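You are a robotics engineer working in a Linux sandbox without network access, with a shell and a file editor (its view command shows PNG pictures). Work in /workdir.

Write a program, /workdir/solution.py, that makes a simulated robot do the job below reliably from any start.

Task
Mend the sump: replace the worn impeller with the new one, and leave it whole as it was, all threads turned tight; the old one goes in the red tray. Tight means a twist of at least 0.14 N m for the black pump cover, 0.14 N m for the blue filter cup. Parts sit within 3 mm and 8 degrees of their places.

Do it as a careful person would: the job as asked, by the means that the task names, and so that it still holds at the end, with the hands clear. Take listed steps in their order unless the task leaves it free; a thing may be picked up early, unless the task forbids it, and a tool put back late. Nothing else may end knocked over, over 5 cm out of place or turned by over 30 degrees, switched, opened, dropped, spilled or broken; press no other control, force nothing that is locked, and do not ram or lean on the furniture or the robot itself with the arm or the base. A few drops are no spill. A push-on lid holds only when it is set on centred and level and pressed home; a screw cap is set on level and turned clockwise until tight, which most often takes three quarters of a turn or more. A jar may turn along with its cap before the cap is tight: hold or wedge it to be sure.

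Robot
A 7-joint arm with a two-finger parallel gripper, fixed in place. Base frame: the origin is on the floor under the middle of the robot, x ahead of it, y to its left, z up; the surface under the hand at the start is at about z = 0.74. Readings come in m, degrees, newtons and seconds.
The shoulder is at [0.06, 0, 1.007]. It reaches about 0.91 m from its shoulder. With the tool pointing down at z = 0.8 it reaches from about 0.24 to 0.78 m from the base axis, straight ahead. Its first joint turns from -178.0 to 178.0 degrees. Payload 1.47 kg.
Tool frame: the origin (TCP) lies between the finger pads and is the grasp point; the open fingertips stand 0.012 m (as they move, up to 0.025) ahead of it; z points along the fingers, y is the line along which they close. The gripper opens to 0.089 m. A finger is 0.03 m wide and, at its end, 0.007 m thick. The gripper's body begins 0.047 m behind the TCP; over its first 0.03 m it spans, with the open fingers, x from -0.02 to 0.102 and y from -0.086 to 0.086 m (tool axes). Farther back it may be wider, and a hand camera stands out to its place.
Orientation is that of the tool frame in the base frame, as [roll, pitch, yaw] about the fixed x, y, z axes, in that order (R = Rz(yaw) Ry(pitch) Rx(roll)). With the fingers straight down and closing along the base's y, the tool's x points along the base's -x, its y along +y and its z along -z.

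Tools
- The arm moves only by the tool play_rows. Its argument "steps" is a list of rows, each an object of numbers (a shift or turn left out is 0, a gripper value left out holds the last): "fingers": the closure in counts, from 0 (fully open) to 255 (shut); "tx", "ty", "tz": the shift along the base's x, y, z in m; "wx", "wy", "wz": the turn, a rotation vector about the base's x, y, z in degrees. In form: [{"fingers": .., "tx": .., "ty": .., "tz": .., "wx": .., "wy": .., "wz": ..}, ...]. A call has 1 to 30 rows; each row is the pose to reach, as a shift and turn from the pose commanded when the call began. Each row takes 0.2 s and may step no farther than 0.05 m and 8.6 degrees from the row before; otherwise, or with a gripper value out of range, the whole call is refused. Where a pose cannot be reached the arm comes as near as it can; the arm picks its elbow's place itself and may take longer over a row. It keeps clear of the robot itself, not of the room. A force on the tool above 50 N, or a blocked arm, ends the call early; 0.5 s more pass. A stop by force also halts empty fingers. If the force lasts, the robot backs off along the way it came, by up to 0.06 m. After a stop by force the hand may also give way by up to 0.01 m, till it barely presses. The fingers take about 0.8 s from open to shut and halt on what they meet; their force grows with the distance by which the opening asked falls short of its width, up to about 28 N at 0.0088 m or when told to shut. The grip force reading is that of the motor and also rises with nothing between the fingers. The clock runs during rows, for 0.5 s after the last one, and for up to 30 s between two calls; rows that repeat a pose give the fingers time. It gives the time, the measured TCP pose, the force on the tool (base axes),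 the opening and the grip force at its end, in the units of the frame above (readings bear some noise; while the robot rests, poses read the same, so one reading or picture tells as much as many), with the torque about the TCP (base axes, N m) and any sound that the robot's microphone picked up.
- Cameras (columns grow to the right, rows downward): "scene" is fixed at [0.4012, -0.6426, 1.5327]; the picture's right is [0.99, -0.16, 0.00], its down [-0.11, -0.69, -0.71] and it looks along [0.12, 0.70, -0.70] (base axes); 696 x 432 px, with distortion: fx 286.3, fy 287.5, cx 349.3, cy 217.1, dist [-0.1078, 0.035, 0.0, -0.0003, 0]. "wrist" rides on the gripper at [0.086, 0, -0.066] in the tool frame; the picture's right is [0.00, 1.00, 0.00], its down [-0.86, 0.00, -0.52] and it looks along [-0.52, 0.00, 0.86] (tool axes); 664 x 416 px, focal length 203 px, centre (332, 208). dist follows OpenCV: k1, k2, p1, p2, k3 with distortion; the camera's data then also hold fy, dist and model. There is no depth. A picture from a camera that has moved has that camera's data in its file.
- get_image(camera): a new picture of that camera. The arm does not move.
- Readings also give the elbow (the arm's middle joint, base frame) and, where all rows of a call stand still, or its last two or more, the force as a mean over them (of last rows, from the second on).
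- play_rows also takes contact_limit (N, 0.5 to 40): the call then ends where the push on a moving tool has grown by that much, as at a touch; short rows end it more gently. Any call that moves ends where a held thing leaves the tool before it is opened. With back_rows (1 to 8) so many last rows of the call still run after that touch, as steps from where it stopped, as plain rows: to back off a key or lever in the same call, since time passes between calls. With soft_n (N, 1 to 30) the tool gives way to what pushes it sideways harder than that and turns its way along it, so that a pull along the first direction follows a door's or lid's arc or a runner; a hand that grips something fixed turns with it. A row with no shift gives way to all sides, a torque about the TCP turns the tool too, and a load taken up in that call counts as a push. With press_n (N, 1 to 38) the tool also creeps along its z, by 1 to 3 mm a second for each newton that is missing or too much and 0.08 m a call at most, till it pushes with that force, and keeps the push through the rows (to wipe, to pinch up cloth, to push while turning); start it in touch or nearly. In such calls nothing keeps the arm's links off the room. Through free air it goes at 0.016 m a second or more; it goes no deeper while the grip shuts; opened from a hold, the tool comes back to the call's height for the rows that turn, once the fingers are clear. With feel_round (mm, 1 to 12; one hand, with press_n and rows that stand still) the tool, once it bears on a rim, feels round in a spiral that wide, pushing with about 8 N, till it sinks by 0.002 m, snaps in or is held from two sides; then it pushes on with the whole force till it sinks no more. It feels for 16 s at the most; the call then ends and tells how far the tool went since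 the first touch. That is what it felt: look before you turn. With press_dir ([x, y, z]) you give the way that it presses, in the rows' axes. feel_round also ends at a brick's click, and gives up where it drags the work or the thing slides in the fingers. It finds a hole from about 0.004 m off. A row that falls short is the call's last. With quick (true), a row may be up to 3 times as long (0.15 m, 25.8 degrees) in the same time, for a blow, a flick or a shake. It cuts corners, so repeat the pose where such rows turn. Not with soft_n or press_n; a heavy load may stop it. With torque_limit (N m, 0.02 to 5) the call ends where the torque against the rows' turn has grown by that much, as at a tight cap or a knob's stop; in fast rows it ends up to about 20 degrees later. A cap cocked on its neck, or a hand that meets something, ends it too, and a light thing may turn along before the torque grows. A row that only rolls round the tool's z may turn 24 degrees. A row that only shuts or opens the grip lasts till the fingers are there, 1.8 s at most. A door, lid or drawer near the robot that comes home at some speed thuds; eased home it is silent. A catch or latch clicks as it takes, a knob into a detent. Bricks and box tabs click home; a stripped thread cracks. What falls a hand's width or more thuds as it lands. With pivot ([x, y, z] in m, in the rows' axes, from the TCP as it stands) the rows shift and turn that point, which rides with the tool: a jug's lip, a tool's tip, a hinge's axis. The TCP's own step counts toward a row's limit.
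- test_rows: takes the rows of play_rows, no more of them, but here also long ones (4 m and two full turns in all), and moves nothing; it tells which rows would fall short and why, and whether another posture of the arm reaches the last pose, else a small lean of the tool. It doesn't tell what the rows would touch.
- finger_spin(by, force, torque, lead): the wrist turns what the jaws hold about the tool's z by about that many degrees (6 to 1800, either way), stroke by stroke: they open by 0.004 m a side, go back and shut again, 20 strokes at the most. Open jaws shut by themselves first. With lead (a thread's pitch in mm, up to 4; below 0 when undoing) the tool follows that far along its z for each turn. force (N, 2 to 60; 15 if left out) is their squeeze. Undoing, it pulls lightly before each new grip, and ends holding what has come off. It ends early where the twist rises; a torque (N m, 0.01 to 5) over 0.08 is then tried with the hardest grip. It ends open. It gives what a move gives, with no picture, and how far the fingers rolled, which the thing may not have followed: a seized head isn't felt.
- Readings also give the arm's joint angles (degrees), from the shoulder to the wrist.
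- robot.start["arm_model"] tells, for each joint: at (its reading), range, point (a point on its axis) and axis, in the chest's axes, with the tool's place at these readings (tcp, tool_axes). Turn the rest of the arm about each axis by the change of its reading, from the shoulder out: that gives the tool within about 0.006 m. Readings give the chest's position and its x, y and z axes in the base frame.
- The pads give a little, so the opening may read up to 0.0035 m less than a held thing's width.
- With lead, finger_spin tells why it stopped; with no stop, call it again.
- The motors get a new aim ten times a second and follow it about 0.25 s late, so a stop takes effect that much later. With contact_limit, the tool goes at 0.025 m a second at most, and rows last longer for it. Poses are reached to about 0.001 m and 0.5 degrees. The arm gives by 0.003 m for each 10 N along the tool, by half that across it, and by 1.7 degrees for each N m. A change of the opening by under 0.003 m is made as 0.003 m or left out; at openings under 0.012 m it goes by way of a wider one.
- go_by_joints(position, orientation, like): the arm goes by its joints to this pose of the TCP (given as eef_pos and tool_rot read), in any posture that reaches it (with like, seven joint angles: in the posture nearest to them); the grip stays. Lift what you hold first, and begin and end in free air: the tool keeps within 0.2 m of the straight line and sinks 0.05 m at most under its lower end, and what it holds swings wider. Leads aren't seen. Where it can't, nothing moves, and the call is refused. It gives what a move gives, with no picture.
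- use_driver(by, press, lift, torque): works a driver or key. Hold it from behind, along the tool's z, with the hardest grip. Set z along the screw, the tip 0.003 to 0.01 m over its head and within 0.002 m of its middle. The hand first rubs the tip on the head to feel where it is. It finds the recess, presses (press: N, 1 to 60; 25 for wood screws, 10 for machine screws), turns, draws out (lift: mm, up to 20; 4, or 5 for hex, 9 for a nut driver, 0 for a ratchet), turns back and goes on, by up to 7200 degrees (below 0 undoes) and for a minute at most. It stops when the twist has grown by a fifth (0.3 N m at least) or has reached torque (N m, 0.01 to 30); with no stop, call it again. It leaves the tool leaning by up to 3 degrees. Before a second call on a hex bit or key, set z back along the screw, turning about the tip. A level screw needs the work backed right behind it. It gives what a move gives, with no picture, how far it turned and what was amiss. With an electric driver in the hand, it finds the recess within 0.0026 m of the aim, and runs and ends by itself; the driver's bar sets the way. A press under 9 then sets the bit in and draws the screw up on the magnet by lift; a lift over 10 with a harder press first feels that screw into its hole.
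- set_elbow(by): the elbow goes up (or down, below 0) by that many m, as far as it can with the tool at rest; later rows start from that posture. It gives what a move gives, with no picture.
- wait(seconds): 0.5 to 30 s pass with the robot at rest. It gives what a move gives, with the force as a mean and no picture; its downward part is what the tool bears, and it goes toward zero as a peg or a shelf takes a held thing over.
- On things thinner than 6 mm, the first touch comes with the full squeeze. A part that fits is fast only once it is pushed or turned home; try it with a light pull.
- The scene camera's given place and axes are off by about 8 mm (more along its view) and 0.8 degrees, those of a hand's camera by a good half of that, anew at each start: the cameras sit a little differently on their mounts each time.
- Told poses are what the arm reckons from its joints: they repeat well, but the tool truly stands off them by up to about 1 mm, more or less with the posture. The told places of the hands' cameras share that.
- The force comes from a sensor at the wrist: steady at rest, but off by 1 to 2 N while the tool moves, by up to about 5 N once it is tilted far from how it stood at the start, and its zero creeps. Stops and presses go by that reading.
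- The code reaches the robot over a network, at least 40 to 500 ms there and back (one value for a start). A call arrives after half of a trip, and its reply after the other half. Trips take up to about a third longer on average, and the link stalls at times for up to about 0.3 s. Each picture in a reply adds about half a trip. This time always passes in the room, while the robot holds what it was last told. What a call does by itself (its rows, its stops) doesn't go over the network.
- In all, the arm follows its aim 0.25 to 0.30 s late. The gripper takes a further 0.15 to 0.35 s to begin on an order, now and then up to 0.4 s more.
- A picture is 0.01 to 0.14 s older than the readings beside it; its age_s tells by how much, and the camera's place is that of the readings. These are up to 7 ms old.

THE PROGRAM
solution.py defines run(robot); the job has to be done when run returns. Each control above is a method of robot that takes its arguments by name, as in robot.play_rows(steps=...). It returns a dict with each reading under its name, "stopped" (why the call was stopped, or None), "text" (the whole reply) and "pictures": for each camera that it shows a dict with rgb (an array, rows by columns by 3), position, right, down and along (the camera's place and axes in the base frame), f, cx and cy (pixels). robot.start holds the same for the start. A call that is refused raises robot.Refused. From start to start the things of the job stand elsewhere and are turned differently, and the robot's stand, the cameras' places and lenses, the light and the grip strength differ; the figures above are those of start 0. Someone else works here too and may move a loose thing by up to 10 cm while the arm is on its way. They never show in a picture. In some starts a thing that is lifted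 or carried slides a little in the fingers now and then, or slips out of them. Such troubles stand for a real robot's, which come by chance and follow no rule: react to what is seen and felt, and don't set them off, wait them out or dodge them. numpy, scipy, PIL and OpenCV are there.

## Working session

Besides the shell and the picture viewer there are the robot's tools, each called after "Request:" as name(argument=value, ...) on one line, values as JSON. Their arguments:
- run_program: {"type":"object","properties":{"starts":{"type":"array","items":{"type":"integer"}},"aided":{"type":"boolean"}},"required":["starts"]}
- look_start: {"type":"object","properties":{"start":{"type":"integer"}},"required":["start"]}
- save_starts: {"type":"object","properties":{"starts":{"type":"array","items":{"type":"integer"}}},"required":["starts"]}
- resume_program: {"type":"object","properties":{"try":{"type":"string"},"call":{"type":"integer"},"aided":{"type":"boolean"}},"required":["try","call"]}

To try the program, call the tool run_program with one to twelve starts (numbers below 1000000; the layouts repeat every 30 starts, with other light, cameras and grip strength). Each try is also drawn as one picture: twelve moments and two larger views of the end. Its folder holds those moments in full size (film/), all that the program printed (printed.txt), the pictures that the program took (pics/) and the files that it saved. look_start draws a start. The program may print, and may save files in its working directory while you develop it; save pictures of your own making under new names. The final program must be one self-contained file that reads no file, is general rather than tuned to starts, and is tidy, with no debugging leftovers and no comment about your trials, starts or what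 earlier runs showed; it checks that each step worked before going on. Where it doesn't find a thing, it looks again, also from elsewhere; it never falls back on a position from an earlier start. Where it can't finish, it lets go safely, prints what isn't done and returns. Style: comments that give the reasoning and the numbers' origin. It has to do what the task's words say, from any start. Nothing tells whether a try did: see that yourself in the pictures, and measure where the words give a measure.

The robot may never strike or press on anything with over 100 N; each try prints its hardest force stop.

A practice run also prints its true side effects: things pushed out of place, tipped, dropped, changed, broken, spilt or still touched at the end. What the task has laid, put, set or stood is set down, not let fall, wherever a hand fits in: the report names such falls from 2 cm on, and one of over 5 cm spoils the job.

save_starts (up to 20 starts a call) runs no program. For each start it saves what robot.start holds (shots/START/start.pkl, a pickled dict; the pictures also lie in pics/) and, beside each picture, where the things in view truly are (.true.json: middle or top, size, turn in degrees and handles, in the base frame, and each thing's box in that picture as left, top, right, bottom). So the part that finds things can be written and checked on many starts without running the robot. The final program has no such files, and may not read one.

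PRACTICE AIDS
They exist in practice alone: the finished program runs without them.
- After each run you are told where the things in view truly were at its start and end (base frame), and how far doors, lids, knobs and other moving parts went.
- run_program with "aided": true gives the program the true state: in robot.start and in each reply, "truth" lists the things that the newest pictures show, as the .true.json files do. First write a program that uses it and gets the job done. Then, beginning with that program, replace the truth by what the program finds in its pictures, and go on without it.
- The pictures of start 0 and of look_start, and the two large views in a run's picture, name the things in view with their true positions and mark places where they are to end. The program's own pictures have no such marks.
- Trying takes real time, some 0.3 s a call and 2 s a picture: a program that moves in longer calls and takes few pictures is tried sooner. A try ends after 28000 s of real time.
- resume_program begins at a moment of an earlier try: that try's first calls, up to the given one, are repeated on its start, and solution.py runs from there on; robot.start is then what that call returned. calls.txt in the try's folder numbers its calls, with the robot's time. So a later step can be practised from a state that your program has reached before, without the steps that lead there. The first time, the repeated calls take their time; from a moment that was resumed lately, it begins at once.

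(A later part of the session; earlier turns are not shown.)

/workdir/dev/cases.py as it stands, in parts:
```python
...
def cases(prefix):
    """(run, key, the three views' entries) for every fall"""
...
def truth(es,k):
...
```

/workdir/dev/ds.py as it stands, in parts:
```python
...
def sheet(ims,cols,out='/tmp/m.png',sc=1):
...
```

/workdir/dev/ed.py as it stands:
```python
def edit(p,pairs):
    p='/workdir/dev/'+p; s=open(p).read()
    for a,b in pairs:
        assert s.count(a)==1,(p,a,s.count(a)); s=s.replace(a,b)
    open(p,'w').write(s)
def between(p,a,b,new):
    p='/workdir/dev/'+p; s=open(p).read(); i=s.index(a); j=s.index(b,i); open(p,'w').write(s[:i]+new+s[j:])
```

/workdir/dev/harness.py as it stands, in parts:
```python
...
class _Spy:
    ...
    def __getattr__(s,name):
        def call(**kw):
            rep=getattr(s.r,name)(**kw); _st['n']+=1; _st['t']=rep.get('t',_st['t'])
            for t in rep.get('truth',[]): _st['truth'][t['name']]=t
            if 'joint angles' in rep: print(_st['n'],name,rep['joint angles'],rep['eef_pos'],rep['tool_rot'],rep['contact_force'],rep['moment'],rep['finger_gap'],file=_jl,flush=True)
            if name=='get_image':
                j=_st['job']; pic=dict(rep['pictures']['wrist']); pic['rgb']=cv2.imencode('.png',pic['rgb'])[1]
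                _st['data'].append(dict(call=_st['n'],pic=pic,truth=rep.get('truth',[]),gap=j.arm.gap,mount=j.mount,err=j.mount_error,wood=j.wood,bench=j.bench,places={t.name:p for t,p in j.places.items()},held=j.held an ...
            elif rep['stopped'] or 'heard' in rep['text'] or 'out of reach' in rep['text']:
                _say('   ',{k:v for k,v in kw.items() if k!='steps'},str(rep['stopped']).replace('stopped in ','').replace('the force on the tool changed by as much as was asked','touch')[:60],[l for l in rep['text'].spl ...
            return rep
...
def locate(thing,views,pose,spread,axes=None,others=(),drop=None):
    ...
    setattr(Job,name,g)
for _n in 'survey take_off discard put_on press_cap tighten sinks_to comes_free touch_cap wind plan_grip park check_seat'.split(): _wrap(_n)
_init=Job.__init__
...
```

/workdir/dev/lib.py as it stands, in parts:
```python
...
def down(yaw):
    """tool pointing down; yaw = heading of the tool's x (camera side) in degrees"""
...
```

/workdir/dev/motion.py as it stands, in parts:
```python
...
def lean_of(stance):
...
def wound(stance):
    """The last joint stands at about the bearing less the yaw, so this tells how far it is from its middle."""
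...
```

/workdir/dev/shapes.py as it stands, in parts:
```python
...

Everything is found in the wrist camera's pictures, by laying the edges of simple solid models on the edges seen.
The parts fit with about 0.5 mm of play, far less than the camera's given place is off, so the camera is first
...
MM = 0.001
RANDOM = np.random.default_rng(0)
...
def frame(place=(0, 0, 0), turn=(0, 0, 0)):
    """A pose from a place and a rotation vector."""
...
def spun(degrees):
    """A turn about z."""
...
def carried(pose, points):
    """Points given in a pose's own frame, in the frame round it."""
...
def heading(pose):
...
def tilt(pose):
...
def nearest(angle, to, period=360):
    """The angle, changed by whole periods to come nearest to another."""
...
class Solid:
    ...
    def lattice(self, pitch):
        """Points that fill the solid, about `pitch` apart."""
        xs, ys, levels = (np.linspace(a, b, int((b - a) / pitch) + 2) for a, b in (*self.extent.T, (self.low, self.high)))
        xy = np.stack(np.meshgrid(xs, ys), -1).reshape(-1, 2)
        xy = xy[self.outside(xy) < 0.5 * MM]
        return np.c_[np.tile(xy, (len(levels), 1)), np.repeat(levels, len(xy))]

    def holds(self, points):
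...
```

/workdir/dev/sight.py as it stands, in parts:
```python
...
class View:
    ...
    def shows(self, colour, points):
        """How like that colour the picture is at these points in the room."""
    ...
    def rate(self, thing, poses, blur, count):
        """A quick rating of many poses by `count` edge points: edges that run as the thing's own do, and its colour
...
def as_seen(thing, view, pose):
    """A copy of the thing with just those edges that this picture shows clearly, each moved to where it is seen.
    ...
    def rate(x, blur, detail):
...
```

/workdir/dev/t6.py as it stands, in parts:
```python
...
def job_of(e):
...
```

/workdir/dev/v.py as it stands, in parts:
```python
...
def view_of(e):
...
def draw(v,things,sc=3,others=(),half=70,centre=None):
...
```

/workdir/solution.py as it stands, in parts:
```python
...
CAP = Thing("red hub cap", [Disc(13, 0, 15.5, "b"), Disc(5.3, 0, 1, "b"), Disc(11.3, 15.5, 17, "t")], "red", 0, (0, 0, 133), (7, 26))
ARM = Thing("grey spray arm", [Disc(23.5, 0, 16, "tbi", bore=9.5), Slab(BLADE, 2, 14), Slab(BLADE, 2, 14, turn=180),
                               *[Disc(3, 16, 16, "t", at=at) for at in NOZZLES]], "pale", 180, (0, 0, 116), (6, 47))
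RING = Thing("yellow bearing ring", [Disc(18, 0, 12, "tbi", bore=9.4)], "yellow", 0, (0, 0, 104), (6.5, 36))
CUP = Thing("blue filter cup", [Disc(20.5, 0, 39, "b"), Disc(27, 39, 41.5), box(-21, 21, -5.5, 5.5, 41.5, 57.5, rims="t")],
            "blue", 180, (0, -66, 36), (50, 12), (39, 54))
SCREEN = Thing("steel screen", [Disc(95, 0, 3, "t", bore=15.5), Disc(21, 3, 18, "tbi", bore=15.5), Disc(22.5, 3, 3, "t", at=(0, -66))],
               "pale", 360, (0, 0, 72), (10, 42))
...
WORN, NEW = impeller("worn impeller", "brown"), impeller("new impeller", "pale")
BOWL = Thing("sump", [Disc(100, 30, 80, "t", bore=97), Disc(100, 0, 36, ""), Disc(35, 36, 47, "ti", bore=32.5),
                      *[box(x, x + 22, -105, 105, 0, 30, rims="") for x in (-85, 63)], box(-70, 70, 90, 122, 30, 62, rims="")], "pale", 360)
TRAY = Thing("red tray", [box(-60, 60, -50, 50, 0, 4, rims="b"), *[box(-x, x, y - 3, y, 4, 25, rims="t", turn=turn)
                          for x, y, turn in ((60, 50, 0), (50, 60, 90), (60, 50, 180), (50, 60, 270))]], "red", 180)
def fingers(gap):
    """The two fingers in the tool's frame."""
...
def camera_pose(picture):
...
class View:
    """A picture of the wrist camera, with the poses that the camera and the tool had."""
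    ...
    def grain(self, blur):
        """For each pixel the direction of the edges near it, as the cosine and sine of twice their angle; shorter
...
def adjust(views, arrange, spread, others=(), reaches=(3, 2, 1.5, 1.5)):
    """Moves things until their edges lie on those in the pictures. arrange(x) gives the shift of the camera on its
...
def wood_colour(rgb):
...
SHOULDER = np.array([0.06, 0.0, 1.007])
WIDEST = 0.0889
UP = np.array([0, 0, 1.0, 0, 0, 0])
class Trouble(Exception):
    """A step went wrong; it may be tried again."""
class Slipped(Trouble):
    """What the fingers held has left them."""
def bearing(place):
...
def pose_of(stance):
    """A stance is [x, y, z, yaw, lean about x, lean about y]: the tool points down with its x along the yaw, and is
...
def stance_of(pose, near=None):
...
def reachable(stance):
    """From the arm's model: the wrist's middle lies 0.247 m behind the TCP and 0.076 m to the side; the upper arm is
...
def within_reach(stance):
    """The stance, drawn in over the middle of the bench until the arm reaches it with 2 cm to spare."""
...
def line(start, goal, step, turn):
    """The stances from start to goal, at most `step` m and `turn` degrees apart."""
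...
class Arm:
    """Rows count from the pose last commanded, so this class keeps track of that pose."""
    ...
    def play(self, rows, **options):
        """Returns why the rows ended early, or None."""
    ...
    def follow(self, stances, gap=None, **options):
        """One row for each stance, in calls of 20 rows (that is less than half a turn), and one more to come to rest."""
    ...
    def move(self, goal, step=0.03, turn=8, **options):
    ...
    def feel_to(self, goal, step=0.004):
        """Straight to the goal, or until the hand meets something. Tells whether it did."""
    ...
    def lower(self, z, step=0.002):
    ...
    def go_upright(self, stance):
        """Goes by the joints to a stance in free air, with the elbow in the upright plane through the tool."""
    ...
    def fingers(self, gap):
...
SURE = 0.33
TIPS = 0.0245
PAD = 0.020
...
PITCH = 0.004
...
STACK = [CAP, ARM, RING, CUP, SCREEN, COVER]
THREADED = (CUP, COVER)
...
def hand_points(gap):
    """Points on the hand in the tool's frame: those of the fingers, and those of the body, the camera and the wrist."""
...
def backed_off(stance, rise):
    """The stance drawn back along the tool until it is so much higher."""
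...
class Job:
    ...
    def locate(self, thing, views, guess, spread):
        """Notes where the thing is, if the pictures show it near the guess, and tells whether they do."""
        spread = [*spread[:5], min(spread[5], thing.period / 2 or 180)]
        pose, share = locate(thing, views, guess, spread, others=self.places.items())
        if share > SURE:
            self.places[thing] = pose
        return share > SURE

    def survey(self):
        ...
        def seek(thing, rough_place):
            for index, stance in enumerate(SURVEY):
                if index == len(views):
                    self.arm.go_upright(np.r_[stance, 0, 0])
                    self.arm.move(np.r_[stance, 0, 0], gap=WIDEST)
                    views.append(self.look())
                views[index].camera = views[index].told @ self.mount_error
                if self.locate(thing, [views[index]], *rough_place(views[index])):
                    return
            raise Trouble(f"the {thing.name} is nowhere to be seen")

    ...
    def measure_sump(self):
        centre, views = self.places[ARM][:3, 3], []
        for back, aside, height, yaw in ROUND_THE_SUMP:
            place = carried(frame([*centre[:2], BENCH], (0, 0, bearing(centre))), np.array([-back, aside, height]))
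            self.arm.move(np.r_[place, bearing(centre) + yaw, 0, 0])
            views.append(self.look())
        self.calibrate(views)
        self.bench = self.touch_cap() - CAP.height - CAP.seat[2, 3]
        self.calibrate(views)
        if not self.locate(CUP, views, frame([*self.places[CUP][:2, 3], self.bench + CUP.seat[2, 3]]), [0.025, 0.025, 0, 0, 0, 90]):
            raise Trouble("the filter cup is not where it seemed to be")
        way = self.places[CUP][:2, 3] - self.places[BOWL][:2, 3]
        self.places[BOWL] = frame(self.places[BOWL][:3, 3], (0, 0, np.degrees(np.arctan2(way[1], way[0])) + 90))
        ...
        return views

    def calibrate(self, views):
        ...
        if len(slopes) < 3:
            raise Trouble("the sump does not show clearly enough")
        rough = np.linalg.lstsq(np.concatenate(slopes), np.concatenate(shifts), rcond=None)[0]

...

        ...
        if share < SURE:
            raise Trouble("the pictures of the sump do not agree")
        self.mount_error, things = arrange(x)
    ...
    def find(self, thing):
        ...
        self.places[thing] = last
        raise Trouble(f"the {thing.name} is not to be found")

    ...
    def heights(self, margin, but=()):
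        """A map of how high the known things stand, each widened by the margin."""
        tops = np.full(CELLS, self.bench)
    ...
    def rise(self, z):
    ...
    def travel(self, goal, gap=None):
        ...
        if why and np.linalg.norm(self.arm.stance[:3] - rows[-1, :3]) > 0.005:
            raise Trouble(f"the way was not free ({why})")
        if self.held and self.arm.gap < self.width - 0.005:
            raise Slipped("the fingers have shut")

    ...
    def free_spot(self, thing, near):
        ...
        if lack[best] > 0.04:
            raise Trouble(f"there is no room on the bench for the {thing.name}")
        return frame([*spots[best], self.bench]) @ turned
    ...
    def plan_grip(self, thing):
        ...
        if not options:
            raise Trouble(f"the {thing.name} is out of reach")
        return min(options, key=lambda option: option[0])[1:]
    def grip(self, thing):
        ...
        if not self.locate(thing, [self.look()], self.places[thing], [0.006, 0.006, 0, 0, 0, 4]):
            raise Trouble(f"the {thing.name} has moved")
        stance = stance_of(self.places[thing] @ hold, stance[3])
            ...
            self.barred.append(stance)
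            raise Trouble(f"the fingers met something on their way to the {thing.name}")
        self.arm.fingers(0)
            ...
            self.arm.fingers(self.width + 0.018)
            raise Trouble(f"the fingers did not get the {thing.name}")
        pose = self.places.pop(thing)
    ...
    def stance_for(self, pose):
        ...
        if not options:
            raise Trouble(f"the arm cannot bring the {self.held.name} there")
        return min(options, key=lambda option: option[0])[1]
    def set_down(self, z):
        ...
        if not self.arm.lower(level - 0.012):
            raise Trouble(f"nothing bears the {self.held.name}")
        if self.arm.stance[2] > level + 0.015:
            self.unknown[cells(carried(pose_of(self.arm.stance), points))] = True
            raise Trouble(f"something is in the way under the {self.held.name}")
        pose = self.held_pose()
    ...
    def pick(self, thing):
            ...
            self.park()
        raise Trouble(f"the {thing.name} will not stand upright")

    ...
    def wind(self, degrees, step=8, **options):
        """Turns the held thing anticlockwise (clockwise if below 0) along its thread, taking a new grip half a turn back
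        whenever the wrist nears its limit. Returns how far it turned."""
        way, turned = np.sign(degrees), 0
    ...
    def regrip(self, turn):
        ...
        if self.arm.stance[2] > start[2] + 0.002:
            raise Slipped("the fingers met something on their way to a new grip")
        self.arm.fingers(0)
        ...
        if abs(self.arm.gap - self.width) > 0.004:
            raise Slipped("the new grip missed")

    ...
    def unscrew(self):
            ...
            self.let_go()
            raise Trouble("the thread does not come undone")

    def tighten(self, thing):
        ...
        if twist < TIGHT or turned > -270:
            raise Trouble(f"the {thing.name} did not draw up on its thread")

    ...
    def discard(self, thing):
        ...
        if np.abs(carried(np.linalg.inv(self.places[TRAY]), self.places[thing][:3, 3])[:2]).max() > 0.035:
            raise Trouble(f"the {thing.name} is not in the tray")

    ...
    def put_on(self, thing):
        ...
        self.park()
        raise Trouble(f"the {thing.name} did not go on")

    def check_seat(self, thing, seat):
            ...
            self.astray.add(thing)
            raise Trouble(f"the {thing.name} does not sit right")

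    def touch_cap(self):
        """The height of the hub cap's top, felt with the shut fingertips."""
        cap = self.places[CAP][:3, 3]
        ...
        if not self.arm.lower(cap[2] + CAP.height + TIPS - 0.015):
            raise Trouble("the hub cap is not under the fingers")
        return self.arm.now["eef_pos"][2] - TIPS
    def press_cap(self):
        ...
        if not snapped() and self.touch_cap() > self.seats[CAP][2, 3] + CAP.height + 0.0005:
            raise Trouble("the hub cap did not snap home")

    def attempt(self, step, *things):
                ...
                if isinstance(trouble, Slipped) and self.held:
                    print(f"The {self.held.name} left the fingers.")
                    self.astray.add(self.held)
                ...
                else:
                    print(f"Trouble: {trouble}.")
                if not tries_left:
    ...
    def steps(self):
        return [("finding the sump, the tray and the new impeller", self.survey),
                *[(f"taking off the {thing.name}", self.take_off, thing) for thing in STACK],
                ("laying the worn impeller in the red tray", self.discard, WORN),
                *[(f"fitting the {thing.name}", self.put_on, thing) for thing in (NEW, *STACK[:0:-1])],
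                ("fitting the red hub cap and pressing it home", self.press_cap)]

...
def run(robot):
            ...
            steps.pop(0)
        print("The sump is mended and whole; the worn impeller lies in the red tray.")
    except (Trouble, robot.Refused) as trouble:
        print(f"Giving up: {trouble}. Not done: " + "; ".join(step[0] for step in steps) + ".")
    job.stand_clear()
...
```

```bash
cd /workdir; cat > dev/job.py <<'EOF'
# ---------------------------------------------------------------------------------------------------------------------
# The workplace: where the things are, and what room they leave
# ---------------------------------------------------------------------------------------------------------------------

BENCH = 0.74  # the height given for the surface; it is measured by touch before anything is taken
CELL, CORNER, CELLS = 0.004, np.array([-0.1, -1.1]), (330, 550)  # a map of all that the arm reaches in front of it
CLEAR = 0.015  # room kept round things in passing: the arm lags behind its aim and cuts corners
OPEN = 0.018  # the fingers open by this much more than a thing's width; they then still fit between the parts
STEEPEST = 55  # leant by more, the hand's body or the wrist comes down to the bench


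def cells(points):
    index = np.clip(np.round((points[..., :2] - CORNER) / CELL).astype(int), 0, np.array(CELLS) - 1)
    return index[..., 0], index[..., 1]


def ground(z):
    """The middle of each cell, at height z."""
    xs, ys = (CORNER[k] + CELL * np.arange(CELLS[k]) for k in (0, 1))
    return np.dstack([*np.meshgrid(xs, ys, indexing="ij"), np.full(CELLS, z)])


def grown(grid, by):
    size = 2 * int(round(by / CELL)) + 1
    return cv2.dilate(grid.astype(np.float32), cv2.getStructuringElement(cv2.MORPH_ELLIPSE, (size, size)))


def distances(taken):
    """For each cell, how far the nearest taken one is."""
    return cv2.distanceTransform((~taken).astype(np.uint8), cv2.DIST_L2, 5) * CELL


def dip(points, tops):
    """How far the points reach into a map of heights; below 0 if they are clear of it."""
    return np.max(tops[cells(points)] - points[:, 2])


def crowding(stance, gap, room):
    """How far the hand would come into the room that it should leave round things. Standing over ground that is not
    known to be bare counts as 1 cm."""
    tips, body = (carried(pose_of(stance), points) for points in hand_points(gap))
    near_tips, near_body, unknown = room
    return max(0, dip(tips, near_tips) + MM) + max(0, dip(body, near_body) + 0.005) + 0.01 * unknown[cells(body)].mean()


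def holds_of(thing, slant):
    """The ways to hold a thing with the tool slanted so far from its axis, as (turn about that axis, pose of the tool
    in the thing's frame, width held). The jaws take the arm's hub and the cup's bar only from two sides."""
    sine, cosine = np.sin(np.radians(slant)), np.cos(np.radians(slant))
    from_above = slant < STEEPEST
    height, width = thing.neck if from_above else thing.waist
    # From above, the lower corner of a slanted fingertip (15 mm from its middle) goes as deep as a level tip would.
    up, back = (PAD + 0.015 * sine + TIPS * (cosine - 1), 0) if from_above else (0, PAD)
    hand = np.concatenate(hand_points(width + OPEN))
    for turn in range(-180, 180, 180 if thing is ARM or (thing is CUP and from_above) else 15):
        hold = frame([0, 0, height + up], (0, 0, turn)) @ frame(turn=(0, -slant, 0)) @ frame([0, 0, back], (180, 0, 0))
        if from_above or not any(solid.holds(carried(hold, hand)).any() for solid in thing.solids):
            yield turn, hold, width


class Workplace:
    def __init__(self):
        self.bench = BENCH
        self.places = {}  # where each thing that is not in the hand was last seen or left
        self.seats = {}  # where each part belongs in the sump
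        self.unknown = np.zeros(CELLS, bool)  # ground that is neither bare bench nor a known thing
        self.barred = []  # stances in which a grip has failed

    def heights(self, margin=0, but=()):
        """A map of how high the known things stand, each widened by the margin."""
        tops = np.full(CELLS, self.bench)
        for thing, pose in self.places.items():
            if thing not in but:
                points = carried(pose, thing.flesh)
                np.maximum.at(tops, cells(points), points[:, 2])
        return grown(tops, margin) if margin else tops

    def room(self, but=()):
        """The maps for crowding(). The fingers go slowly and by feel, so they need less room than the body."""
        return self.heights(0.004, but), self.heights(CLEAR, but), grown(self.unknown, 0.02)

    def map_bench(self, views):
        """Marks what none of the pictures shows as wood and no known thing explains: other things, and the floor
        past the bench's edges. Specks under 2 cm across are the wood's grain."""
        bare = np.max([view.shows("wood", ground(self.bench)) for view in views], axis=0) > 0.4
        known = self.heights(0.03) > self.bench + MM
        self.unknown = cv2.morphologyEx((~bare & ~known).astype(np.uint8), cv2.MORPH_OPEN, np.ones((5, 5))) > 0

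    def free_spot(self, thing, near):
        """The nearest pose on bare bench with 6 cm round the thing for the fingers, 12.5 cm from its middle to
        anything tall for the body (which spans 10.2 cm), and 0.32 to 0.6 m from the shoulder, in easy reach."""
        tops = self.heights()
        taken, tall = (distances((tops > self.bench + height) | self.unknown) for height in (MM, 0.05))
        spots = np.stack(np.meshgrid(np.arange(0.3, 0.7, 0.01), np.arange(-0.7, 0.7, 0.01)), -1).reshape(-1, 2)
        turned = spun(heading(self.seats[thing]))
        outline = carried(turned, thing.edges[:, 0])[:, :2]
        lack = (np.maximum(0, 0.06 - taken[cells(spots[:, None] + outline)].min(axis=1))
                + np.maximum(0, 0.125 - tall[cells(spots)])
                + np.maximum(0, np.abs(np.linalg.norm(spots - SHOULDER[:2], axis=1) - 0.46) - 0.14))
        best = np.argmin(20 * lack + np.linalg.norm(spots - near[:2], axis=1))
        if lack[best] > 0.04:
            raise Trouble(f"there is no room on the bench for the {thing.name}")
        return frame([*spots[best], self.bench]) @ turned

    def plan_grip(self, thing):
        """The best stance for taking the thing, and the width that it then holds. Costs are in m of crowding: five
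        degrees of slant count as 1 mm, so that a slanted grip is only taken where a straight one has no room or is out
        of reach, and a grip that has failed before counts as 1 cm. The smallest terms only break ties."""
        pose, tops, room, options = self.places[thing], self.heights(but=[thing]), self.room(but=[thing]), []
        for slant in range(0, 165, 5):
            for turn, hold, width in holds_of(thing, slant):
                stance = stance_of(pose @ hold)
                if lean_of(stance) >= STEEPEST or not reachable(stance + UP * 0.05):
                    continue
                # A thing that leans or lies may be taken up to 6 mm higher, to keep the tips off what it rests on.
                tips = carried(pose @ hold, hand_points(width)[0])
                lift = np.clip(dip(tips, tops) + MM, 0, 0.006) if tilt(pose) > 3 else 0
                stance = stance + UP * lift
                failed = sum(np.linalg.norm(stance[:3] - bad[:3]) < 0.01 and abs(nearest(stance[3] - bad[3], 0, 180)) < 20
                             for bad in self.barred)
                cost = (crowding(stance, width + OPEN, room) + lift / 3 + 0.01 * failed + 2e-4 * slant
                        + 1e-4 * lean_of(stance) + 2e-6 * abs(turn) + 1e-5 * max(0, abs(wound(stance) + 40) - 90))
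                options.append((cost, stance, width))
            if options and min(option[0] for option in options) < 2e-4 * (slant + 5):
                break
        if not options:
            raise Trouble(f"the {thing.name} is out of reach")
        return min(options, key=lambda option: option[0])[1:]

    def patch_of(self, thing, views, within):
        """The thing, stood where its colour shows best on bench that should be bare, or None. Places `within` m from
        where it was last count half. The colour is sought 12 mm up, which is inside each part however it lies."""
        points, last = ground(self.bench + 0.012), self.places[thing]
        like = np.mean([view.shows(thing.colour, points) for view in views], axis=0)
        like *= (self.heights(0.008, but=[thing]) < self.bench + MM) & (grown(self.unknown, CLEAR) == 0)
        like = cv2.GaussianBlur(like, (0, 0), thing.radius / 2 / CELL)
        like *= 1 - 0.5 * (np.linalg.norm(points[..., :2] - last[:2, 3], axis=-1) / within) ** 2
        best = np.unravel_index(np.argmax(like), CELLS)
        return frame([*points[best][:2], self.bench], (0, 0, heading(last))) if like[best] > 0.1 else None

    def suspicions(self, thing, views):
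        """What may have become of a thing, likeliest first, as (doubt, pose, spread, whether it rests on something).
        It may have been moved by 10 cm, or have fallen about as far from the hand."""
        last = self.places[thing]
        standing = frame([*carried(last, thing.middle)[:2], self.bench], (0, 0, heading(last)))
        if tilt(last) > 3:
            yield 0.05, last, [0.015, 0.015, 0.01, 8, 8, 15], False
        yield 0, standing, [0.13, 0.13, 0, 0, 0, thing.period / 2], False
        if thing not in self.seats:
            return
        seated = self.seats[thing] @ spun(heading(last) - heading(self.seats[thing]))
        yield 0, seated, [0.003, 0.003, 0.005, 0, 0, 30], False
        yield 0.05, standing, [0.13, 0.13, 0.2, 45, 45, 30], True
        yield 0.05, frame([0, 0, -0.015]) @ seated, [0.05, 0.05, 0.04, 25, 25, 30], False
        # The long arm can only roll about its length, and the wide screen does not turn over.
        if thing is ARM:
            yield 0.07, standing, [0.13, 0.13, 0.2, 180, 25, 45], True
        elif thing is not SCREEN:
            for pose, far in ((self.patch_of(thing, views, 0.25), thing.radius), (seated, 0.07), (standing, 0.13)):
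                if pose is not None:
                    yield 0.07, pose, [far, far, 0.2, 180, 180, 180], True

    def whereabouts(self, thing, views):
        """The likeliest pose of a thing that was moved or has fallen, and how well the pictures bear it out. A wider
        search finds better chance fits, so its result has to be better by its doubt."""
        tops, others = self.heights(but=(thing, ARM)), self.places.items()

        def drop(points):
            return np.min(points[..., 2] - tops[cells(points)], axis=-1)

        score, pose, share = -1, self.places[thing], 0
        for doubt, guess, spread, rests in self.suspicions(thing, views):
            # A very good fit ends the search, except for the cap, which looks much the same upside down.
            if score < 0.55 or (thing is CAP and doubt > 0.06):
                found, fit = locate(thing, views, guess, spread, others=others, drop=drop if rests else None)
                if fit - doubt > score:
                    score, pose, share = fit - doubt, found, fit
        if tilt(pose) > 0.001:
            spread = [0.012, 0.012, 0.012, 10, 10, thing.period / 2]
            found, fit = locate(thing, views, pose, spread, pose @ frame(thing.middle), others)
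            if fit > share:
                pose, share = found, fit
        if thing is RING and tilt(pose) > 90:  # it is the same either way up
            pose = pose @ frame(2 * RING.middle, (180, 0, 0))
        return pose, share


# ---------------------------------------------------------------------------------------------------------------------
# The job
# ---------------------------------------------------------------------------------------------------------------------

# Stances (x, y, z, yaw) from which the wide-angled wrist camera sees, between them, all the bench within reach.
SURVEY = [(0.42, -0.2, 1.15, -170), (0.42, 0.2, 1.15, -110), (0.38, -0.4, 1.12, -110), (0.55, 0, 1.12, -20)]
# Views of the sump (back toward the robot, aside, height, yaw from the bearing). The camera's error turns with the
# hand and the sump's place does not, so views from all round tell the two apart.
ROUND_THE_SUMP = [(0.01, 0, 0.22, -70), (0.04, 0, 0.28, -135), (0.06, 0.03, 0.23, 10), (0.08, -0.04, 0.29, 100),
                  (0.01, 0, 0.2, 115)]
TIGHT = 0.26  # N m; the task asks for 0.14, and the margin covers the thread's friction and the sensor's creep
TRIES = 6


class Job(Workplace):
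    def __init__(self, robot):
        super().__init__()
        self.robot, self.arm = robot, Arm(robot)
        self.mount = np.linalg.inv(pose_of(self.arm.stance)) @ camera_pose(robot.start["pictures"]["wrist"])
        self.mount_error, self.wood = np.eye(4), None
        self.astray = set()  # things that may have fallen or been knocked
        self.held = self.width = None
        self.in_hand = self.held_look = None  # the held thing's pose in the tool's frame, and its edges as first seen

    # Moving among the things

    def travel(self, goal, gap=None):
        """Goes to the goal, or as near above it as is clear of everything. It goes no higher on the way than it must,
        so that a thing that slips out has not far to fall."""
        points = np.concatenate([*hand_points(self.arm.gap), hand_points(gap or self.arm.gap)[0]])
        if self.held:
            points = np.r_[points, carried(self.in_hand, np.r_[self.held.flesh[:1500], [[0, 0, 0]]])]
        tops = self.heights(CLEAR)
        path = line(self.arm.stance, goal, 0.01, 4)
        for stance in path:
            stance[2] += max(0, dip(carried(pose_of(stance), points), tops) + CLEAR)
        # Ramps of 15 mm a step lead up to each height; every second step is a row, which keeps rows under 0.05 m.
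        index = np.arange(len(path))
        path[:, 2] = np.max(path[:, 2] - 0.015 * np.abs(index[:, None] - index), axis=1)
        self.arm.rise(path[0, 2])
        rows = path[(len(path) - 1) % 2::2]
        why = self.arm.follow(rows, gap=gap)
        if why and np.linalg.norm(self.arm.stance[:3] - rows[-1, :3]) > 0.005:
            raise Trouble(f"the way was not free ({why})")
        if self.held and self.arm.gap < self.width - 0.005:
            raise Slipped("the fingers have shut")

    def retreat(self):
        """Takes the hand up, first past the whole sump's 0.15 m and then well clear of everything."""
        self.arm.rise(self.bench + 0.19)
        self.arm.move(within_reach([*self.arm.stance[:2], self.bench + 0.25, self.arm.stance[3], 0, 0]))

    # Seeing

    def look(self):
        picture = self.robot.get_image(camera="wrist")["pictures"]["wrist"]
        if self.wood is None:
            self.wood = wood_colour(picture["rgb"])
        view = View(picture, self.mount, self.arm.gap, self.wood)
        view.camera = view.told @ self.mount_error
        # The camera's place tells where the arm has come to rest, and the next rows count from there.
        self.arm.stance = stance_of(view.tool, self.arm.stance[3])
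        return view

    def look_over(self, place, z, turn=0):
        """Looks from above a place. Turned by -70 degrees, the camera stands to the side, with the wrist wound such
        that the hand can go on by more than half a turn."""
        self.travel(within_reach([*place[:2], z, bearing(place) - 70 + turn, 0, 0]))
        return self.look()

    def spot(self, thing, views, guess, spread):
        """Notes where the thing is, if the pictures show it near the guess, and tells whether they do."""
        spread = [*spread[:5], min(spread[5], thing.period / 2 or 180)]
        pose, share = locate(thing, views, guess, spread, others=self.places.items())
        if share > SURE:
            self.places[thing] = pose
        return share > SURE

    def survey(self):
        """Finds the sump, the tray and the new impeller, and maps the bare bench."""
        views = []

        def anywhere(thing, view, z):
            """The best fit within the arm's whole range."""
            return locate(thing, [view], frame([0.6, 0, z]), [0.35, 0.8, 0, 0, 0, 0])[0]

        def by_the_cup(_, view):
            """The blue cup is the sump's plainest mark; the spray arm's middle is 66 mm from it."""
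            self.places[CUP] = anywhere(CUP, view, BENCH + CUP.seat[2, 3])
            return frame([*self.places[CUP][:2, 3], BENCH + ARM.seat[2, 3]]), [0.09, 0.09, 0, 0, 0, 90]

        def on_the_bench(thing, view):
            return anywhere(thing, view, self.bench), [0.04, 0.04, 0, 0, 0, 90]

        def seek(thing, guess):
            for index, stance in enumerate(SURVEY):
                if index == len(views):
                    self.arm.go_upright(np.r_[stance, 0, 0])
                    self.arm.move(np.r_[stance, 0, 0], gap=WIDEST)
                    views.append(self.look())
                views[index].camera = views[index].told @ self.mount_error
                if self.spot(thing, [views[index]], *guess(thing, views[index])):
                    return
            raise Trouble(f"the {thing.name} is nowhere to be seen")

        seek(ARM, by_the_cup)
        close = self.measure_sump()
        self.retreat()
        seek(TRAY, on_the_bench)
        seek(NEW, on_the_bench)
        self.map_bench(views + close)

    def measure_sump(self):
        """Measures the sump's place, the camera's error and the seats of all parts. Returns the pictures."""
        centre, views = self.places[ARM][:3, 3], []
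        for back, aside, height, yaw in ROUND_THE_SUMP:
            place = carried(frame([*centre[:2], BENCH], (0, 0, bearing(centre))), np.array([-back, aside, height]))
            self.arm.move(np.r_[place, bearing(centre) + yaw, 0, 0])
            views.append(self.look())
        # Pictures from above cannot tell the sump's height from the camera's, so that is felt.
        self.calibrate(views)
        self.bench = self.touch_cap() - CAP.height - CAP.seat[2, 3]
        self.calibrate(views)
        guess = frame([*self.places[CUP][:2, 3], self.bench + CUP.seat[2, 3]])
        if not self.spot(CUP, views, guess, [0.025, 0.025, 0, 0, 0, 90]):
            raise Trouble("the filter cup is not where it seemed to be")
        x, y = self.places[CUP][:2, 3] - self.places[BOWL][:2, 3]
        sump = self.places[BOWL] = frame(self.places[BOWL][:3, 3], (0, 0, np.degrees(np.arctan2(y, x)) + 90))
        for thing in (*STACK, WORN, NEW):
            # The arm and the cup's bar are to point as they do now.
            yaw = heading(self.places[thing]) - heading(sump) if thing in (ARM, CUP) else 0
            self.seats[thing] = sump @ thing.seat @ spun(nearest(yaw, 0, 180))
        self.places.update({thing: self.seats[thing] for thing in (*STACK, WORN)})
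        return views

    def calibrate(self, views):
        """Fits the sump's place and the camera's error on its mount (given as some 5 mm and 0.5 degrees) together."""
        arm = frame([0, 0, self.bench + ARM.seat[2, 3] - self.places[ARM][2, 3]]) @ self.places[ARM]
        # First roughly: each picture shows the arm off by its own error less the camera's.
        slopes, shifts, yaw = [], [], heading(arm)
        for view in views:
            view.camera = view.told
            pose, share = locate(ARM, [view], arm, [0.025, 0.025, 0.025, 0, 0, 5])
            if share > SURE:
                slopes.append(np.c_[-view.told[:3, :3], np.eye(3)[:, :2]])
                shifts.append(pose[:3, 3] - arm[:3, 3])
                yaw = heading(pose)
        if len(slopes) < 3:
            raise Trouble("the sump does not show clearly enough")
        rough = np.linalg.lstsq(np.concatenate(slopes), np.concatenate(shifts), rcond=None)[0]

        def arrange(x):
            sump = frame([*(arm[:2, 3] + rough[3:] + x[6:8]), self.bench], (0, 0, yaw + x[8]))
            return frame(rough[:3] + x[:3], x[3:6]), [(BOWL, sump), (ARM, sump @ ARM.seat), (CAP, sump @ CAP.seat)]

        screen = [(SCREEN, dict(arrange(np.zeros(9))[1])[BOWL] @ SCREEN.seat)]
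        x, share = adjust(views, arrange, [0.005] * 3 + [1] * 3 + [0.005] * 2 + [2], screen, (3, 3, 2, 1.5, 1.5))
        if share < SURE:
            raise Trouble("the pictures of the sump do not agree")
        self.mount_error, things = arrange(x)
        self.places.update(things)

    def find(self, thing):
        """Looks for a thing from above the place where it was last. If it isn't simply there, looks from three sides;
        failing that, looks over the whole bench for its colour and begins again where that shows."""
        if self.arm.twisted:
            self.retreat()
            self.arm.go_upright(self.arm.stance)
        last, turn = self.places[thing], 0
        for _ in range(3):
            guess = self.places[thing]
            middle = carried(guess, thing.middle)
            z = max(self.bench + 0.16, carried(guess, thing.flesh)[:, 2].max() + 0.06)
            views = [self.look_over(middle, z, turn)]
            if thing not in self.astray and self.spot(thing, views, guess, [0.015, 0.015, 0, 0, 0, 30]):
                return
            self.astray.add(thing)
            views += [self.look_over(middle, z, turn + more) for more in (95, 190)]
            pose, share = self.whereabouts(thing, views)
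            # Among so many poses some fit by chance, so the bar is higher. A tilt is trusted only from close by.
            if share > SURE + 0.06:
                self.places[thing] = pose
                if tilt(pose) < 0.001 or np.linalg.norm(carried(pose, thing.middle)[:2] - middle[:2]) < 0.05:
                    self.astray.discard(thing)
                    return
            else:
                self.places[thing], turn = last, RANDOM.uniform(-60, 0)
                aloft = (last[:2, 3] + [0.4, 0]) / 2  # drawn in, for the arm to reach so high
                views = [self.look_over(aloft, self.bench + 0.36, turn + more) for more in (0, 95, 190)]
                patch = self.patch_of(thing, views, 0.6)
                if patch is not None:
                    self.places[thing] = patch
        self.places[thing] = last
        raise Trouble(f"the {thing.name} is not to be found")

    # Taking hold and letting go

    def grip(self, thing):
        """Finds a thing and takes hold of it. It is looked at again just over it, as it may be moved on the way."""
        self.find(thing)
        self.astray.add(thing)
        stance, self.width = self.plan_grip(thing)
        hold = np.linalg.inv(self.places[thing]) @ pose_of(stance)
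        top = carried(self.places[thing], thing.flesh)[:, 2].max()
        self.travel(backed_off(stance, max(0.03, top + TIPS + CLEAR - stance[2])), gap=self.width + OPEN)
        if not self.spot(thing, [self.look()], self.places[thing], [0.006, 0.006, 0, 0, 0, 4]):
            raise Trouble(f"the {thing.name} has moved")
        stance = stance_of(self.places[thing] @ hold, stance[3])
        self.arm.move(backed_off(stance, self.arm.stance[2] - stance[2]))
        self.arm.feel_to(stance)
        if self.arm.stance[2] > stance[2] + 0.003:
            self.barred.append(stance)
            raise Trouble(f"the fingers met something on their way to the {thing.name}")
        self.arm.fingers(0)
        view = self.look()
        # The jaws may right a thing that leant, and their opening may read up to 3.5 mm short.
        spread = [0.004, 0.004, 0, 0, 0, 4] if tilt(self.places[thing]) < 3 else [0.008, 0.008, 0.006, 12, 12, 12]
        if abs(self.arm.gap - self.width) > 0.004 or not self.spot(thing, [view], self.places[thing], spread):
            self.barred.append(stance)
            self.arm.fingers(self.width + OPEN)
            raise Trouble(f"the fingers did not get the {thing.name}")
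        pose = self.places.pop(thing)
        self.astray.discard(thing)
        self.held, self.in_hand, self.held_look = thing, np.linalg.inv(view.tool) @ pose, as_seen(thing, view, pose)

    def held_pose(self):
        return pose_of(self.arm.stance) @ self.in_hand

    def check_hold(self):
        """Looks how the held thing sits in the fingers now, and tells whether that could be seen. It can slide along
        the pads and swivel between them, but hardly across them."""
        view = self.look()
        pads = view.tool @ frame([0, 0, PAD])
        pose, share = locate(self.held_look, [view], view.tool @ self.in_hand, [0.01, 0.001, 0.012, 1.5, 8, 10], pads)
        if share > SURE:
            self.in_hand = np.linalg.inv(view.tool) @ pose
        return share > SURE

    def let_go(self, pose=None):
        thing, self.held = self.held, None
        self.places[thing] = self.held_pose() if pose is None else pose
        self.arm.fingers(self.width + OPEN)

    def stance_for(self, pose):
        """The least crowded stance that gives the held thing this pose, or one that looks the same. A thing that is
        held from the side is stood up as far as the hand can lean, and then tips onto its foot by itself; the hand
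        does that best sideways to the arm."""
        room, options = self.room(), []
        slanted = tilt(self.in_hand) < 165
        for turn in range(0, 360, 15 if slanted and self.held is not ARM else self.held.period or 15):
            stance = stance_of(pose @ spun(turn) @ np.linalg.inv(self.in_hand))
            stance[4:] *= STEEPEST / max(STEEPEST, lean_of(stance))
            if reachable(stance):
                awry = abs(abs(wound(stance)) - 90) * 3 if slanted else min(turn, 360 - turn)
                options.append((crowding(stance, self.width + OPEN, room) + 1e-5 * awry, stance))
        if not options:
            raise Trouble(f"the arm cannot bring the {self.held.name} there")
        return min(options, key=lambda option: option[0])[1]

    def set_down(self, z):
        """Lowers the held thing until the surface at height z bears it, and lets go. The touch may come some 12 mm
        early or late, as far as the thing can have slid in the fingers."""
        points = np.r_[carried(self.in_hand, self.held.flesh), hand_points(self.width)[0]]
        level = self.arm.stance[2] - (carried(pose_of(self.arm.stance), points)[:, 2].min() - z)
        if not self.arm.lower(level - 0.012):
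            raise Trouble(f"nothing bears the {self.held.name}")
        if self.arm.stance[2] > level + 0.015:
            self.unknown[cells(carried(pose_of(self.arm.stance), points))] = True
            raise Trouble(f"something is in the way under the {self.held.name}")
        pose = self.held_pose()
        if tilt(pose) > 10:
            self.astray.add(self.held)
            self.let_go()
        else:
            self.let_go(frame([*pose[:2, 3], z], (0, 0, heading(pose))))

    def park(self):
        """Stands the held thing, if there is one, on a free place, and looks that it is there."""
        thing = self.held
        if thing:
            self.travel(self.stance_for(self.free_spot(thing, self.held_pose()[:3, 3])) + UP * 0.025)
            self.set_down(self.bench)
            self.find(thing)

    def pick(self, thing):
        """Takes a thing, standing upright and off its thread, with the fingers pointing straight down. One that leans
        or lies, or that only a leaning hand reaches, is first stood on a free place."""
        for _ in range(TRIES):
            self.grip(thing)
            if thing in THREADED and np.linalg.norm(self.held_pose()[:3, 3] - self.seats[thing][:3, 3]) < 1.5 * PITCH:
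                self.unscrew()
            if lean_of(self.arm.stance) < 3 and tilt(self.held_pose()) < 3:
                return
            self.park()
        raise Trouble(f"the {thing.name} will not stand upright")

    # Threads

    def wind(self, degrees, step=8, **options):
        """Turns the held thing anticlockwise (clockwise if below 0) along its thread, taking a new grip half a turn
        back whenever the wrist is wound by 135 of its 175 degrees. Returns how far it turned."""
        way, turned = np.sign(degrees), 0
        while way * (degrees - turned) > 0.1:
            start, left = self.arm.stance, abs(degrees - turned)
            free = 135 - way * wound(start)
            if free < min(30, left):
                self.regrip(-180 * way)
                continue
            why = self.arm.move(start + way * min(left, free) * (YAW + UP * PITCH / 360), turn=step, **options)
            turned += self.arm.stance[3] - start[3]
            if why:
                break
        return turned

    def regrip(self, turn):
        """Lets go, turns the hand 22 mm higher, where it clears the cup's bar, and takes hold again."""
        start = self.arm.stance
        self.arm.fingers(self.width + 0.014)
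        self.arm.move(start + UP * 0.022)
        self.arm.move(self.arm.stance + YAW * turn)
        self.arm.lower(start[2], step=0.004)
        if self.arm.stance[2] > start[2] + 0.002:
            raise Slipped("the fingers met something on their way to a new grip")
        self.arm.fingers(0)
        self.in_hand = spun(turn) @ self.in_hand
        if abs(self.arm.gap - self.width) > 0.004:
            raise Slipped("the new grip missed")

    def comes_free(self):
        """Pulls by 5 mm. A part that is free comes along; one on its thread holds the yielding arm back, at 8 N."""
        start, z = self.arm.stance, self.arm.now["eef_pos"][2]
        self.arm.move(start + UP * 0.005)
        if self.arm.now["eef_pos"][2] - z > 0.003:
            return True
        self.arm.move(start)
        return False

    def unscrew(self):
        """A little more than the thread's one turn, and on from there for as long as the part holds."""
        for degrees in (372, 60, 120, 240):
            if self.comes_free():
                return
            self.wind(degrees)
        if not self.comes_free():
            self.let_go()
            raise Trouble("the thread does not come undone")

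    def tighten(self, thing):
        """Screws a part home that stands on its thread, bearing down by 2 mm (3 N) so that the thread takes. The twist
        rises in the last 30 degrees and ends at a stiff stop, while a torque limit acts late. So only the first 310
        degrees go fast, and the last ones go by halves, with the twist read at rest after each."""
        self.grip(thing)
        if wound(self.arm.stance) + 180 < 135:
            self.regrip(180)
        self.arm.move(self.arm.stance - UP * 0.002)
        turned, twist = -self.wind(-310, torque_limit=0.3), 0
        while twist < TIGHT and turned < 720:
            step = -self.wind(-40, step=2, torque_limit=0.18)
            turned += step
            if step < 39.5 or abs(self.arm.now["moment"][2]) > 0.12:
                for _ in range(30):
                    self.arm.move(self.arm.stance - YAW * 0.5)
                    turned, twist = turned + 0.5, self.arm.now["moment"][2]
                    if twist >= TIGHT:
                        break
        self.let_go(frame(self.seats[thing][:3, 3], (0, 0, heading(self.held_pose()))))
        # A part that goes stiff within three quarters of a turn is cocked, not tight.
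        if twist < TIGHT or turned < 270:
            raise Trouble(f"the {thing.name} did not draw up on its thread")
        print(f"The {thing.name} is tight: {twist:.2f} N m after {turned:.0f} degrees.")

    # Fitting

    def sinks_to(self, z, feel):
        """Lowers the held thing until its foot is at z, and tells whether it got there; on a rim it stays at least
        4 mm higher. With `feel`, it feels round for the hole wherever it bears, for as long as that gains depth."""
        home = 0.0015 if self.held in THREADED else 0.004
        left = np.inf
        for _ in range(4):
            self.arm.lower(self.arm.stance[2] - (self.held_pose()[2, 3] - z) - 0.003)
            before, left = left, self.held_pose()[2, 3] - z
            if left < home or left > before - 0.0015 or not feel:
                break
            self.arm.play([{"tz": 0.0}] * 5, press_n=8, feel_round=3)
        return left < 0.004

    def check_seat(self, thing, seat):
        """Looks from two sides that a part sits within the task's 3 mm, and level to within half its 8 degrees."""
        views = [self.look_over(seat[:3, 3], seat[2, 3] + thing.height + 0.06, turn) for turn in (0, 110)]
        pose, share = locate(thing, views, seat, [0.004, 0.004, 0.012, 5, 5, 6], others=self.places.items())
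        off = np.linalg.inv(seat) @ pose
        if share < SURE or np.linalg.norm(off[:3, 3]) > 0.003 or tilt(off) > 4:
            self.astray.add(thing)
            raise Trouble(f"the {thing.name} does not sit right")

    def touch_cap(self):
        """The height of the hub cap's top, felt with the shut fingertips."""
        top = self.places[CAP][:3, 3] + [0, 0, CAP.height]
        self.travel(np.r_[top, bearing(top) - 70, 0, 0] + UP * (TIPS + CLEAR), gap=0)
        self.arm.fingers(0)
        if not self.arm.lower(top[2] + TIPS - 0.015):
            raise Trouble("the hub cap is not under the fingers")
        return self.arm.now["eef_pos"][2] - TIPS

    def in_tray(self, thing):
        """Looks whether the thing lies on the tray's floor, whose walls keep its middle within 35 mm of their own."""
        self.find(TRAY)
        self.find(thing)
        return np.abs(carried(np.linalg.inv(self.places[TRAY]), self.places[thing][:3, 3])[:2]).max() < 0.035

    # The steps

    def take_off(self, thing):
        self.pick(thing)
        self.park()

    def discard(self, thing):
        """Sets a thing down in the tray. Where that is too far for an upright hand, the hand leans outward."""
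        self.find(TRAY)
        self.pick(thing)
        for _ in range(3):
            tray = self.places[TRAY]
            over = tray[:3, 3] + [0, 0, 0.055]  # with the thing clear of the tray's 25 mm walls
            for lean in range(0, STEEPEST, 3):
                stance = np.r_[over, bearing(over), spun(bearing(over))[:2, :2] @ [0, -lean]]
                stance[:3] += over - carried(pose_of(stance) @ self.in_hand, thing.middle)
                if reachable(stance + UP * 0.02):
                    break
            self.travel(stance)
            # The tray is loose too, and may have been moved meanwhile.
            if not self.spot(TRAY, [self.look()], tray, [0.13, 0.13, 0, 0, 0, 180]):
                self.find(TRAY)
            elif np.linalg.norm(self.places[TRAY][:2, 3] - tray[:2, 3]) < 0.005:
                break
        self.set_down(self.bench + 0.004)
        if not self.in_tray(thing):
            raise Trouble(f"the {thing.name} is not in the tray")

    def put_on(self, thing):
        """Brings a part to its seat, first by sight alone and then also by feel."""
        seat = self.seats[thing]
        if thing in THREADED:
            # It is tight a few degrees short of its full turn, so it is set on that much ahead to end as it stood.
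            seat = seat @ frame([0, 0, PITCH], (0, 0, -3))
        self.pick(thing)
        first = self.stance_for(seat)
        seat = seat @ spun(nearest(0, heading(pose_of(first) @ self.in_hand) - heading(seat), thing.period or 1))
        # The impeller looks the same every 60 degrees, but its hidden slot fits the shaft only every 180.
        keys = np.array((0, 60, 120) if thing is NEW else (0,)) * (-1 if wound(first) > 0 else 1)
        for key, feel in [(key, False) for key in keys] + [(key, True) for key in (*keys[::-1], *keys)]:
            target = seat @ spun(key)
            self.travel(stance_of(target @ np.linalg.inv(self.in_hand)) + UP * 0.02)
            if not self.check_hold():
                break
            stance = stance_of(target @ np.linalg.inv(self.in_hand), self.arm.stance[3])
            self.arm.move(stance + UP * (self.held_pose()[2, 3] - target[2, 3]))
            if self.sinks_to(target[2, 3], feel):
                self.let_go(target)
                self.check_seat(thing, target)
                if thing in THREADED:
                    self.tighten(thing)
                return
        self.park()
        raise Trouble(f"the {thing.name} did not go on")

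    def press_cap(self):
        """Sets the cap on and presses it home with the shut fingertips. The arm yields, so each 3 mm add about 5 N, up
        to just under the 50 N at which it stops by itself. Unless the cap was heard to snap, its height has to tell:
        a loose one stands 1 mm proud."""
        def snapped():
            return any("snap" in sound for sound in self.arm.sounds)

        self.arm.sounds.clear()
        self.put_on(CAP)
        self.touch_cap()
        start = self.arm.stance
        for _ in range(14):
            if snapped() or np.linalg.norm(self.arm.now["contact_force"]) > 42:
                break
            if self.arm.move(self.arm.stance - UP * 0.003):
                break
        self.arm.move(start + UP * 0.02)
        if not snapped() and self.touch_cap() > self.seats[CAP][2, 3] + CAP.height + 0.0005:
            raise Trouble("the hub cap did not snap home")

    def check_tray(self, thing):
        if not self.in_tray(thing):
            self.discard(thing)

    def steps(self):
        return [("finding the sump, the tray and the new impeller", self.survey),
                *[(f"taking off the {thing.name}", self.take_off, thing) for thing in STACK],
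                ("laying the worn impeller in the red tray", self.discard, WORN),
                *[(f"fitting the {thing.name}", self.put_on, thing) for thing in (NEW, *STACK[:0:-1])],
                ("fitting the red hub cap and pressing it home", self.press_cap),
                ("making sure that the worn impeller is still in the tray", self.check_tray, WORN)]

    def attempt(self, step, *things):
        """Does a step. After a mishap it begins again, with an empty hand."""
        for tries_left in reversed(range(TRIES)):
            try:
                self.park()
                step(*things)
                return
            except (Trouble, self.robot.Refused) as trouble:
                if isinstance(trouble, Slipped) and self.held:
                    print(f"The {self.held.name} left the fingers.")
                    self.astray.add(self.held)
                    self.let_go()
                else:
                    print(f"Trouble: {trouble}.")
                if not tries_left:
                    raise

    def stand_clear(self):
        """Stands what the hand holds on a free place, or failing that on whatever is under it, and draws back."""
        def set_down_here():
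            if self.held:
                self.arm.lower(self.bench)
                self.let_go()

        for step in (self.park, set_down_here, self.retreat):
            with contextlib.suppress(Trouble, self.robot.Refused):
                step()


def run(robot):
    job = Job(robot)
    steps = job.steps()
    try:
        while steps:
            job.attempt(*steps[0][1:])
            steps.pop(0)
        print("The sump is mended and whole; the worn impeller lies in the red tray.")
    except (Trouble, robot.Refused) as trouble:
        print(f"Giving up: {trouble}. Not done: " + "; ".join(step[0] for step in steps) + ".")
    job.stand_clear()
EOF
cat > dev/build.sh <<'EOF'
#!/bin/sh
cd /workdir; cat dev/shapes.py > solution.py; for f in parts sight motion job; do printf '\n\n' >> solution.py; cat dev/$f.py >> solution.py; done
for f in "$@"; do cat dev/$f.py >> solution.py; done
python3 -c "import ast;ast.parse(open('/workdir/solution.py').read())"; wc -l solution.py
EOF
sed -i "s/ plan_grip park check_seat/ plan_grip check_seat/" dev/harness.py
sh dev/build.sh; awk 'length>120{print FILENAME": "FNR": "length}' solution.py; python3 -m pyflakes solution.py 2>&1 | head; python3 -c "import solution"; rm -rf __pycache__
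```

```text
1432 solution.py
solution.py: 72: 122
solution.py: 827: 122
python3.13: No module named pyflakes
```

```bash
cd /workdir; cat > /tmp/e.py <<'EOF'
exec(open('/workdir/dev/ed.py').read())
edit('shapes.py',[("""        xs, ys, levels = (np.linspace(a, b, int((b - a) / pitch) + 2) for a, b in (*self.extent.T, (self.low, self.high)))
""","""        spans = (*self.extent.T, (self.low, self.high))
        xs, ys, levels = (np.linspace(a, b, int((b - a) / pitch) + 2) for a, b in spans)
""")])
edit('job.py',[("""                failed = sum(np.linalg.norm(stance[:3] - bad[:3]) < 0.01 and abs(nearest(stance[3] - bad[3], 0, 180)) < 20
                             for bad in self.barred)
""","""                failed = sum(np.linalg.norm(off[:3]) < 0.01 and abs(nearest(off[3], 0, 180)) < 20
                             for off in (stance - bad for bad in self.barred))
""")])
EOF
python3 /tmp/e.py; sh dev/build.sh harness
python3 dev/t6.py 0 026 027 028 > /tmp/a.txt & python3 dev/t6.py 1 026 027 028 > /tmp/b.txt; wait; sort -n /tmp/a.txt /tmp/b.txt
```

```text
1477 solution.py
1 026_start10 new tilt 180 180 q 0.80 err 0.7 26s 
3 026_start11 worn tilt 14 13 q 0.55 err 0.4 38s 
5 026_start11 cover tilt 36 36 q 0.67 err 1.2 11s 
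7 026_start11 cup tilt 80 74 q 0.51 err 2.7 37s 
8 026_start11 cup tilt 80 80 q 0.49 err 0.5 39s 
12 026_start12 cup tilt 80 76 q 0.49 err 0.6 45s 
14 026_start3 arm tilt 90 82 q 0.43 err 3.8 23s <<<<
16 026_start4 screen tilt 27 27 q 0.80 err 1.1 16s 
17 026_start4 cover tilt 119 119 q 0.55 err 2.4 36s 
20 026_start6 cover tilt 109 74 q 0.27 err 73.7 32s <<<<
25 026_start8 worn tilt 7 8 q 0.51 err 0.8 35s 
27 026_start9 cover tilt 116 103 q 0.24 err 352.6 32s <<<<
28 027_start10 cover tilt 116 116 q 0.69 err 1.5 36s 
30 027_start12 screen tilt 7 7 q 0.86 err 0.5 15s 
39 027_start12 cap tilt 19 20 q 0.66 err 0.9 29s 
40 027_start13 cover tilt 115 69 q 0.26 err 72.8 34s <<<<
42 027_start3 arm tilt 90 81 q 0.41 err 5.2 27s <<<<
44 027_start4 screen tilt 5 5 q 0.74 err 0.7 17s 
45 027_start4 cover tilt 120 121 q 0.56 err 1.5 36s 
47 027_start6 cover tilt 51 52 q 0.53 err 1.7 41s 
48 027_start6 screen tilt 5 0 q 0.36 err 290.3 17s <<<<
53 028_start25 cover tilt 117 117 q 0.69 err 2.2 20s 
```

```bash
cd /workdir; cat > /tmp/t.py <<'EOF'
import sys; sys.argv=['x']
exec(open('/workdir/dev/t6.py').read().split("if __name__")[0])
C=sum([cases(p) for p in ('026','027')],[]); ims=[]
for i in (20,40):
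    r,k,es=C[i]; t=truth(es,k); T=PART[k]; j=job_of(es[0]); vs=[view_of(e) for e in es]
    g=frame(np.array(t['centre'])-T.middle)
    p,q=locate(T,vs,g,[.002,.002,.002,180,180,180],others=j.places.items())
    tops=j.heights(but=(T,ARM)); pts=carried(p,T.edges[:,0])
    print(i,t['centre'],t['tilt'],tilt(p),q,'drop',np.min(pts[:,2]-tops[cells(pts)]),'rate',np.mean([v.rate(T,p[None],2.5,60) for v in vs]),[round(float(v.rate(T,p[None],2.5,60)[0]),2) for v in vs], 'rel bowl',np.array(t['centre'])-j.places[BOWL][:3,3])
    j.unknown=np.zeros(CELLS,bool); p2,q2=j.whereabouts(T,vs); print('  found',q2,np.mean([v.rate(T,p2[None],2.5,60) for v in vs]))
    ims+=[draw(v,[(T,p)],2,j.places.items(),85) for v in vs]
sheet(ims,3)
EOF
python3 /tmp/t.py
```

```text
20 [0.666, -0.138, 0.808] 109 109.26138299767659 0.5463935468632826 drop -0.00023804809304162067 rate 1.176424897221661 [1.08, 1.08, 1.36] rel bowl [0.015 0.022 0.068]
  found 0.26823016491124685 1.2056847130805473
40 [0.669, -0.286, 0.807] 115 115.44193688641398 0.5157494156628315 drop 0.00038463374612918155 rate 1.0888056132012809 [1.08, 1.11, 1.08] rel bowl [ 0.018 -0.026  0.066]
  found 0.2570342111686621 1.1956221245697873
```

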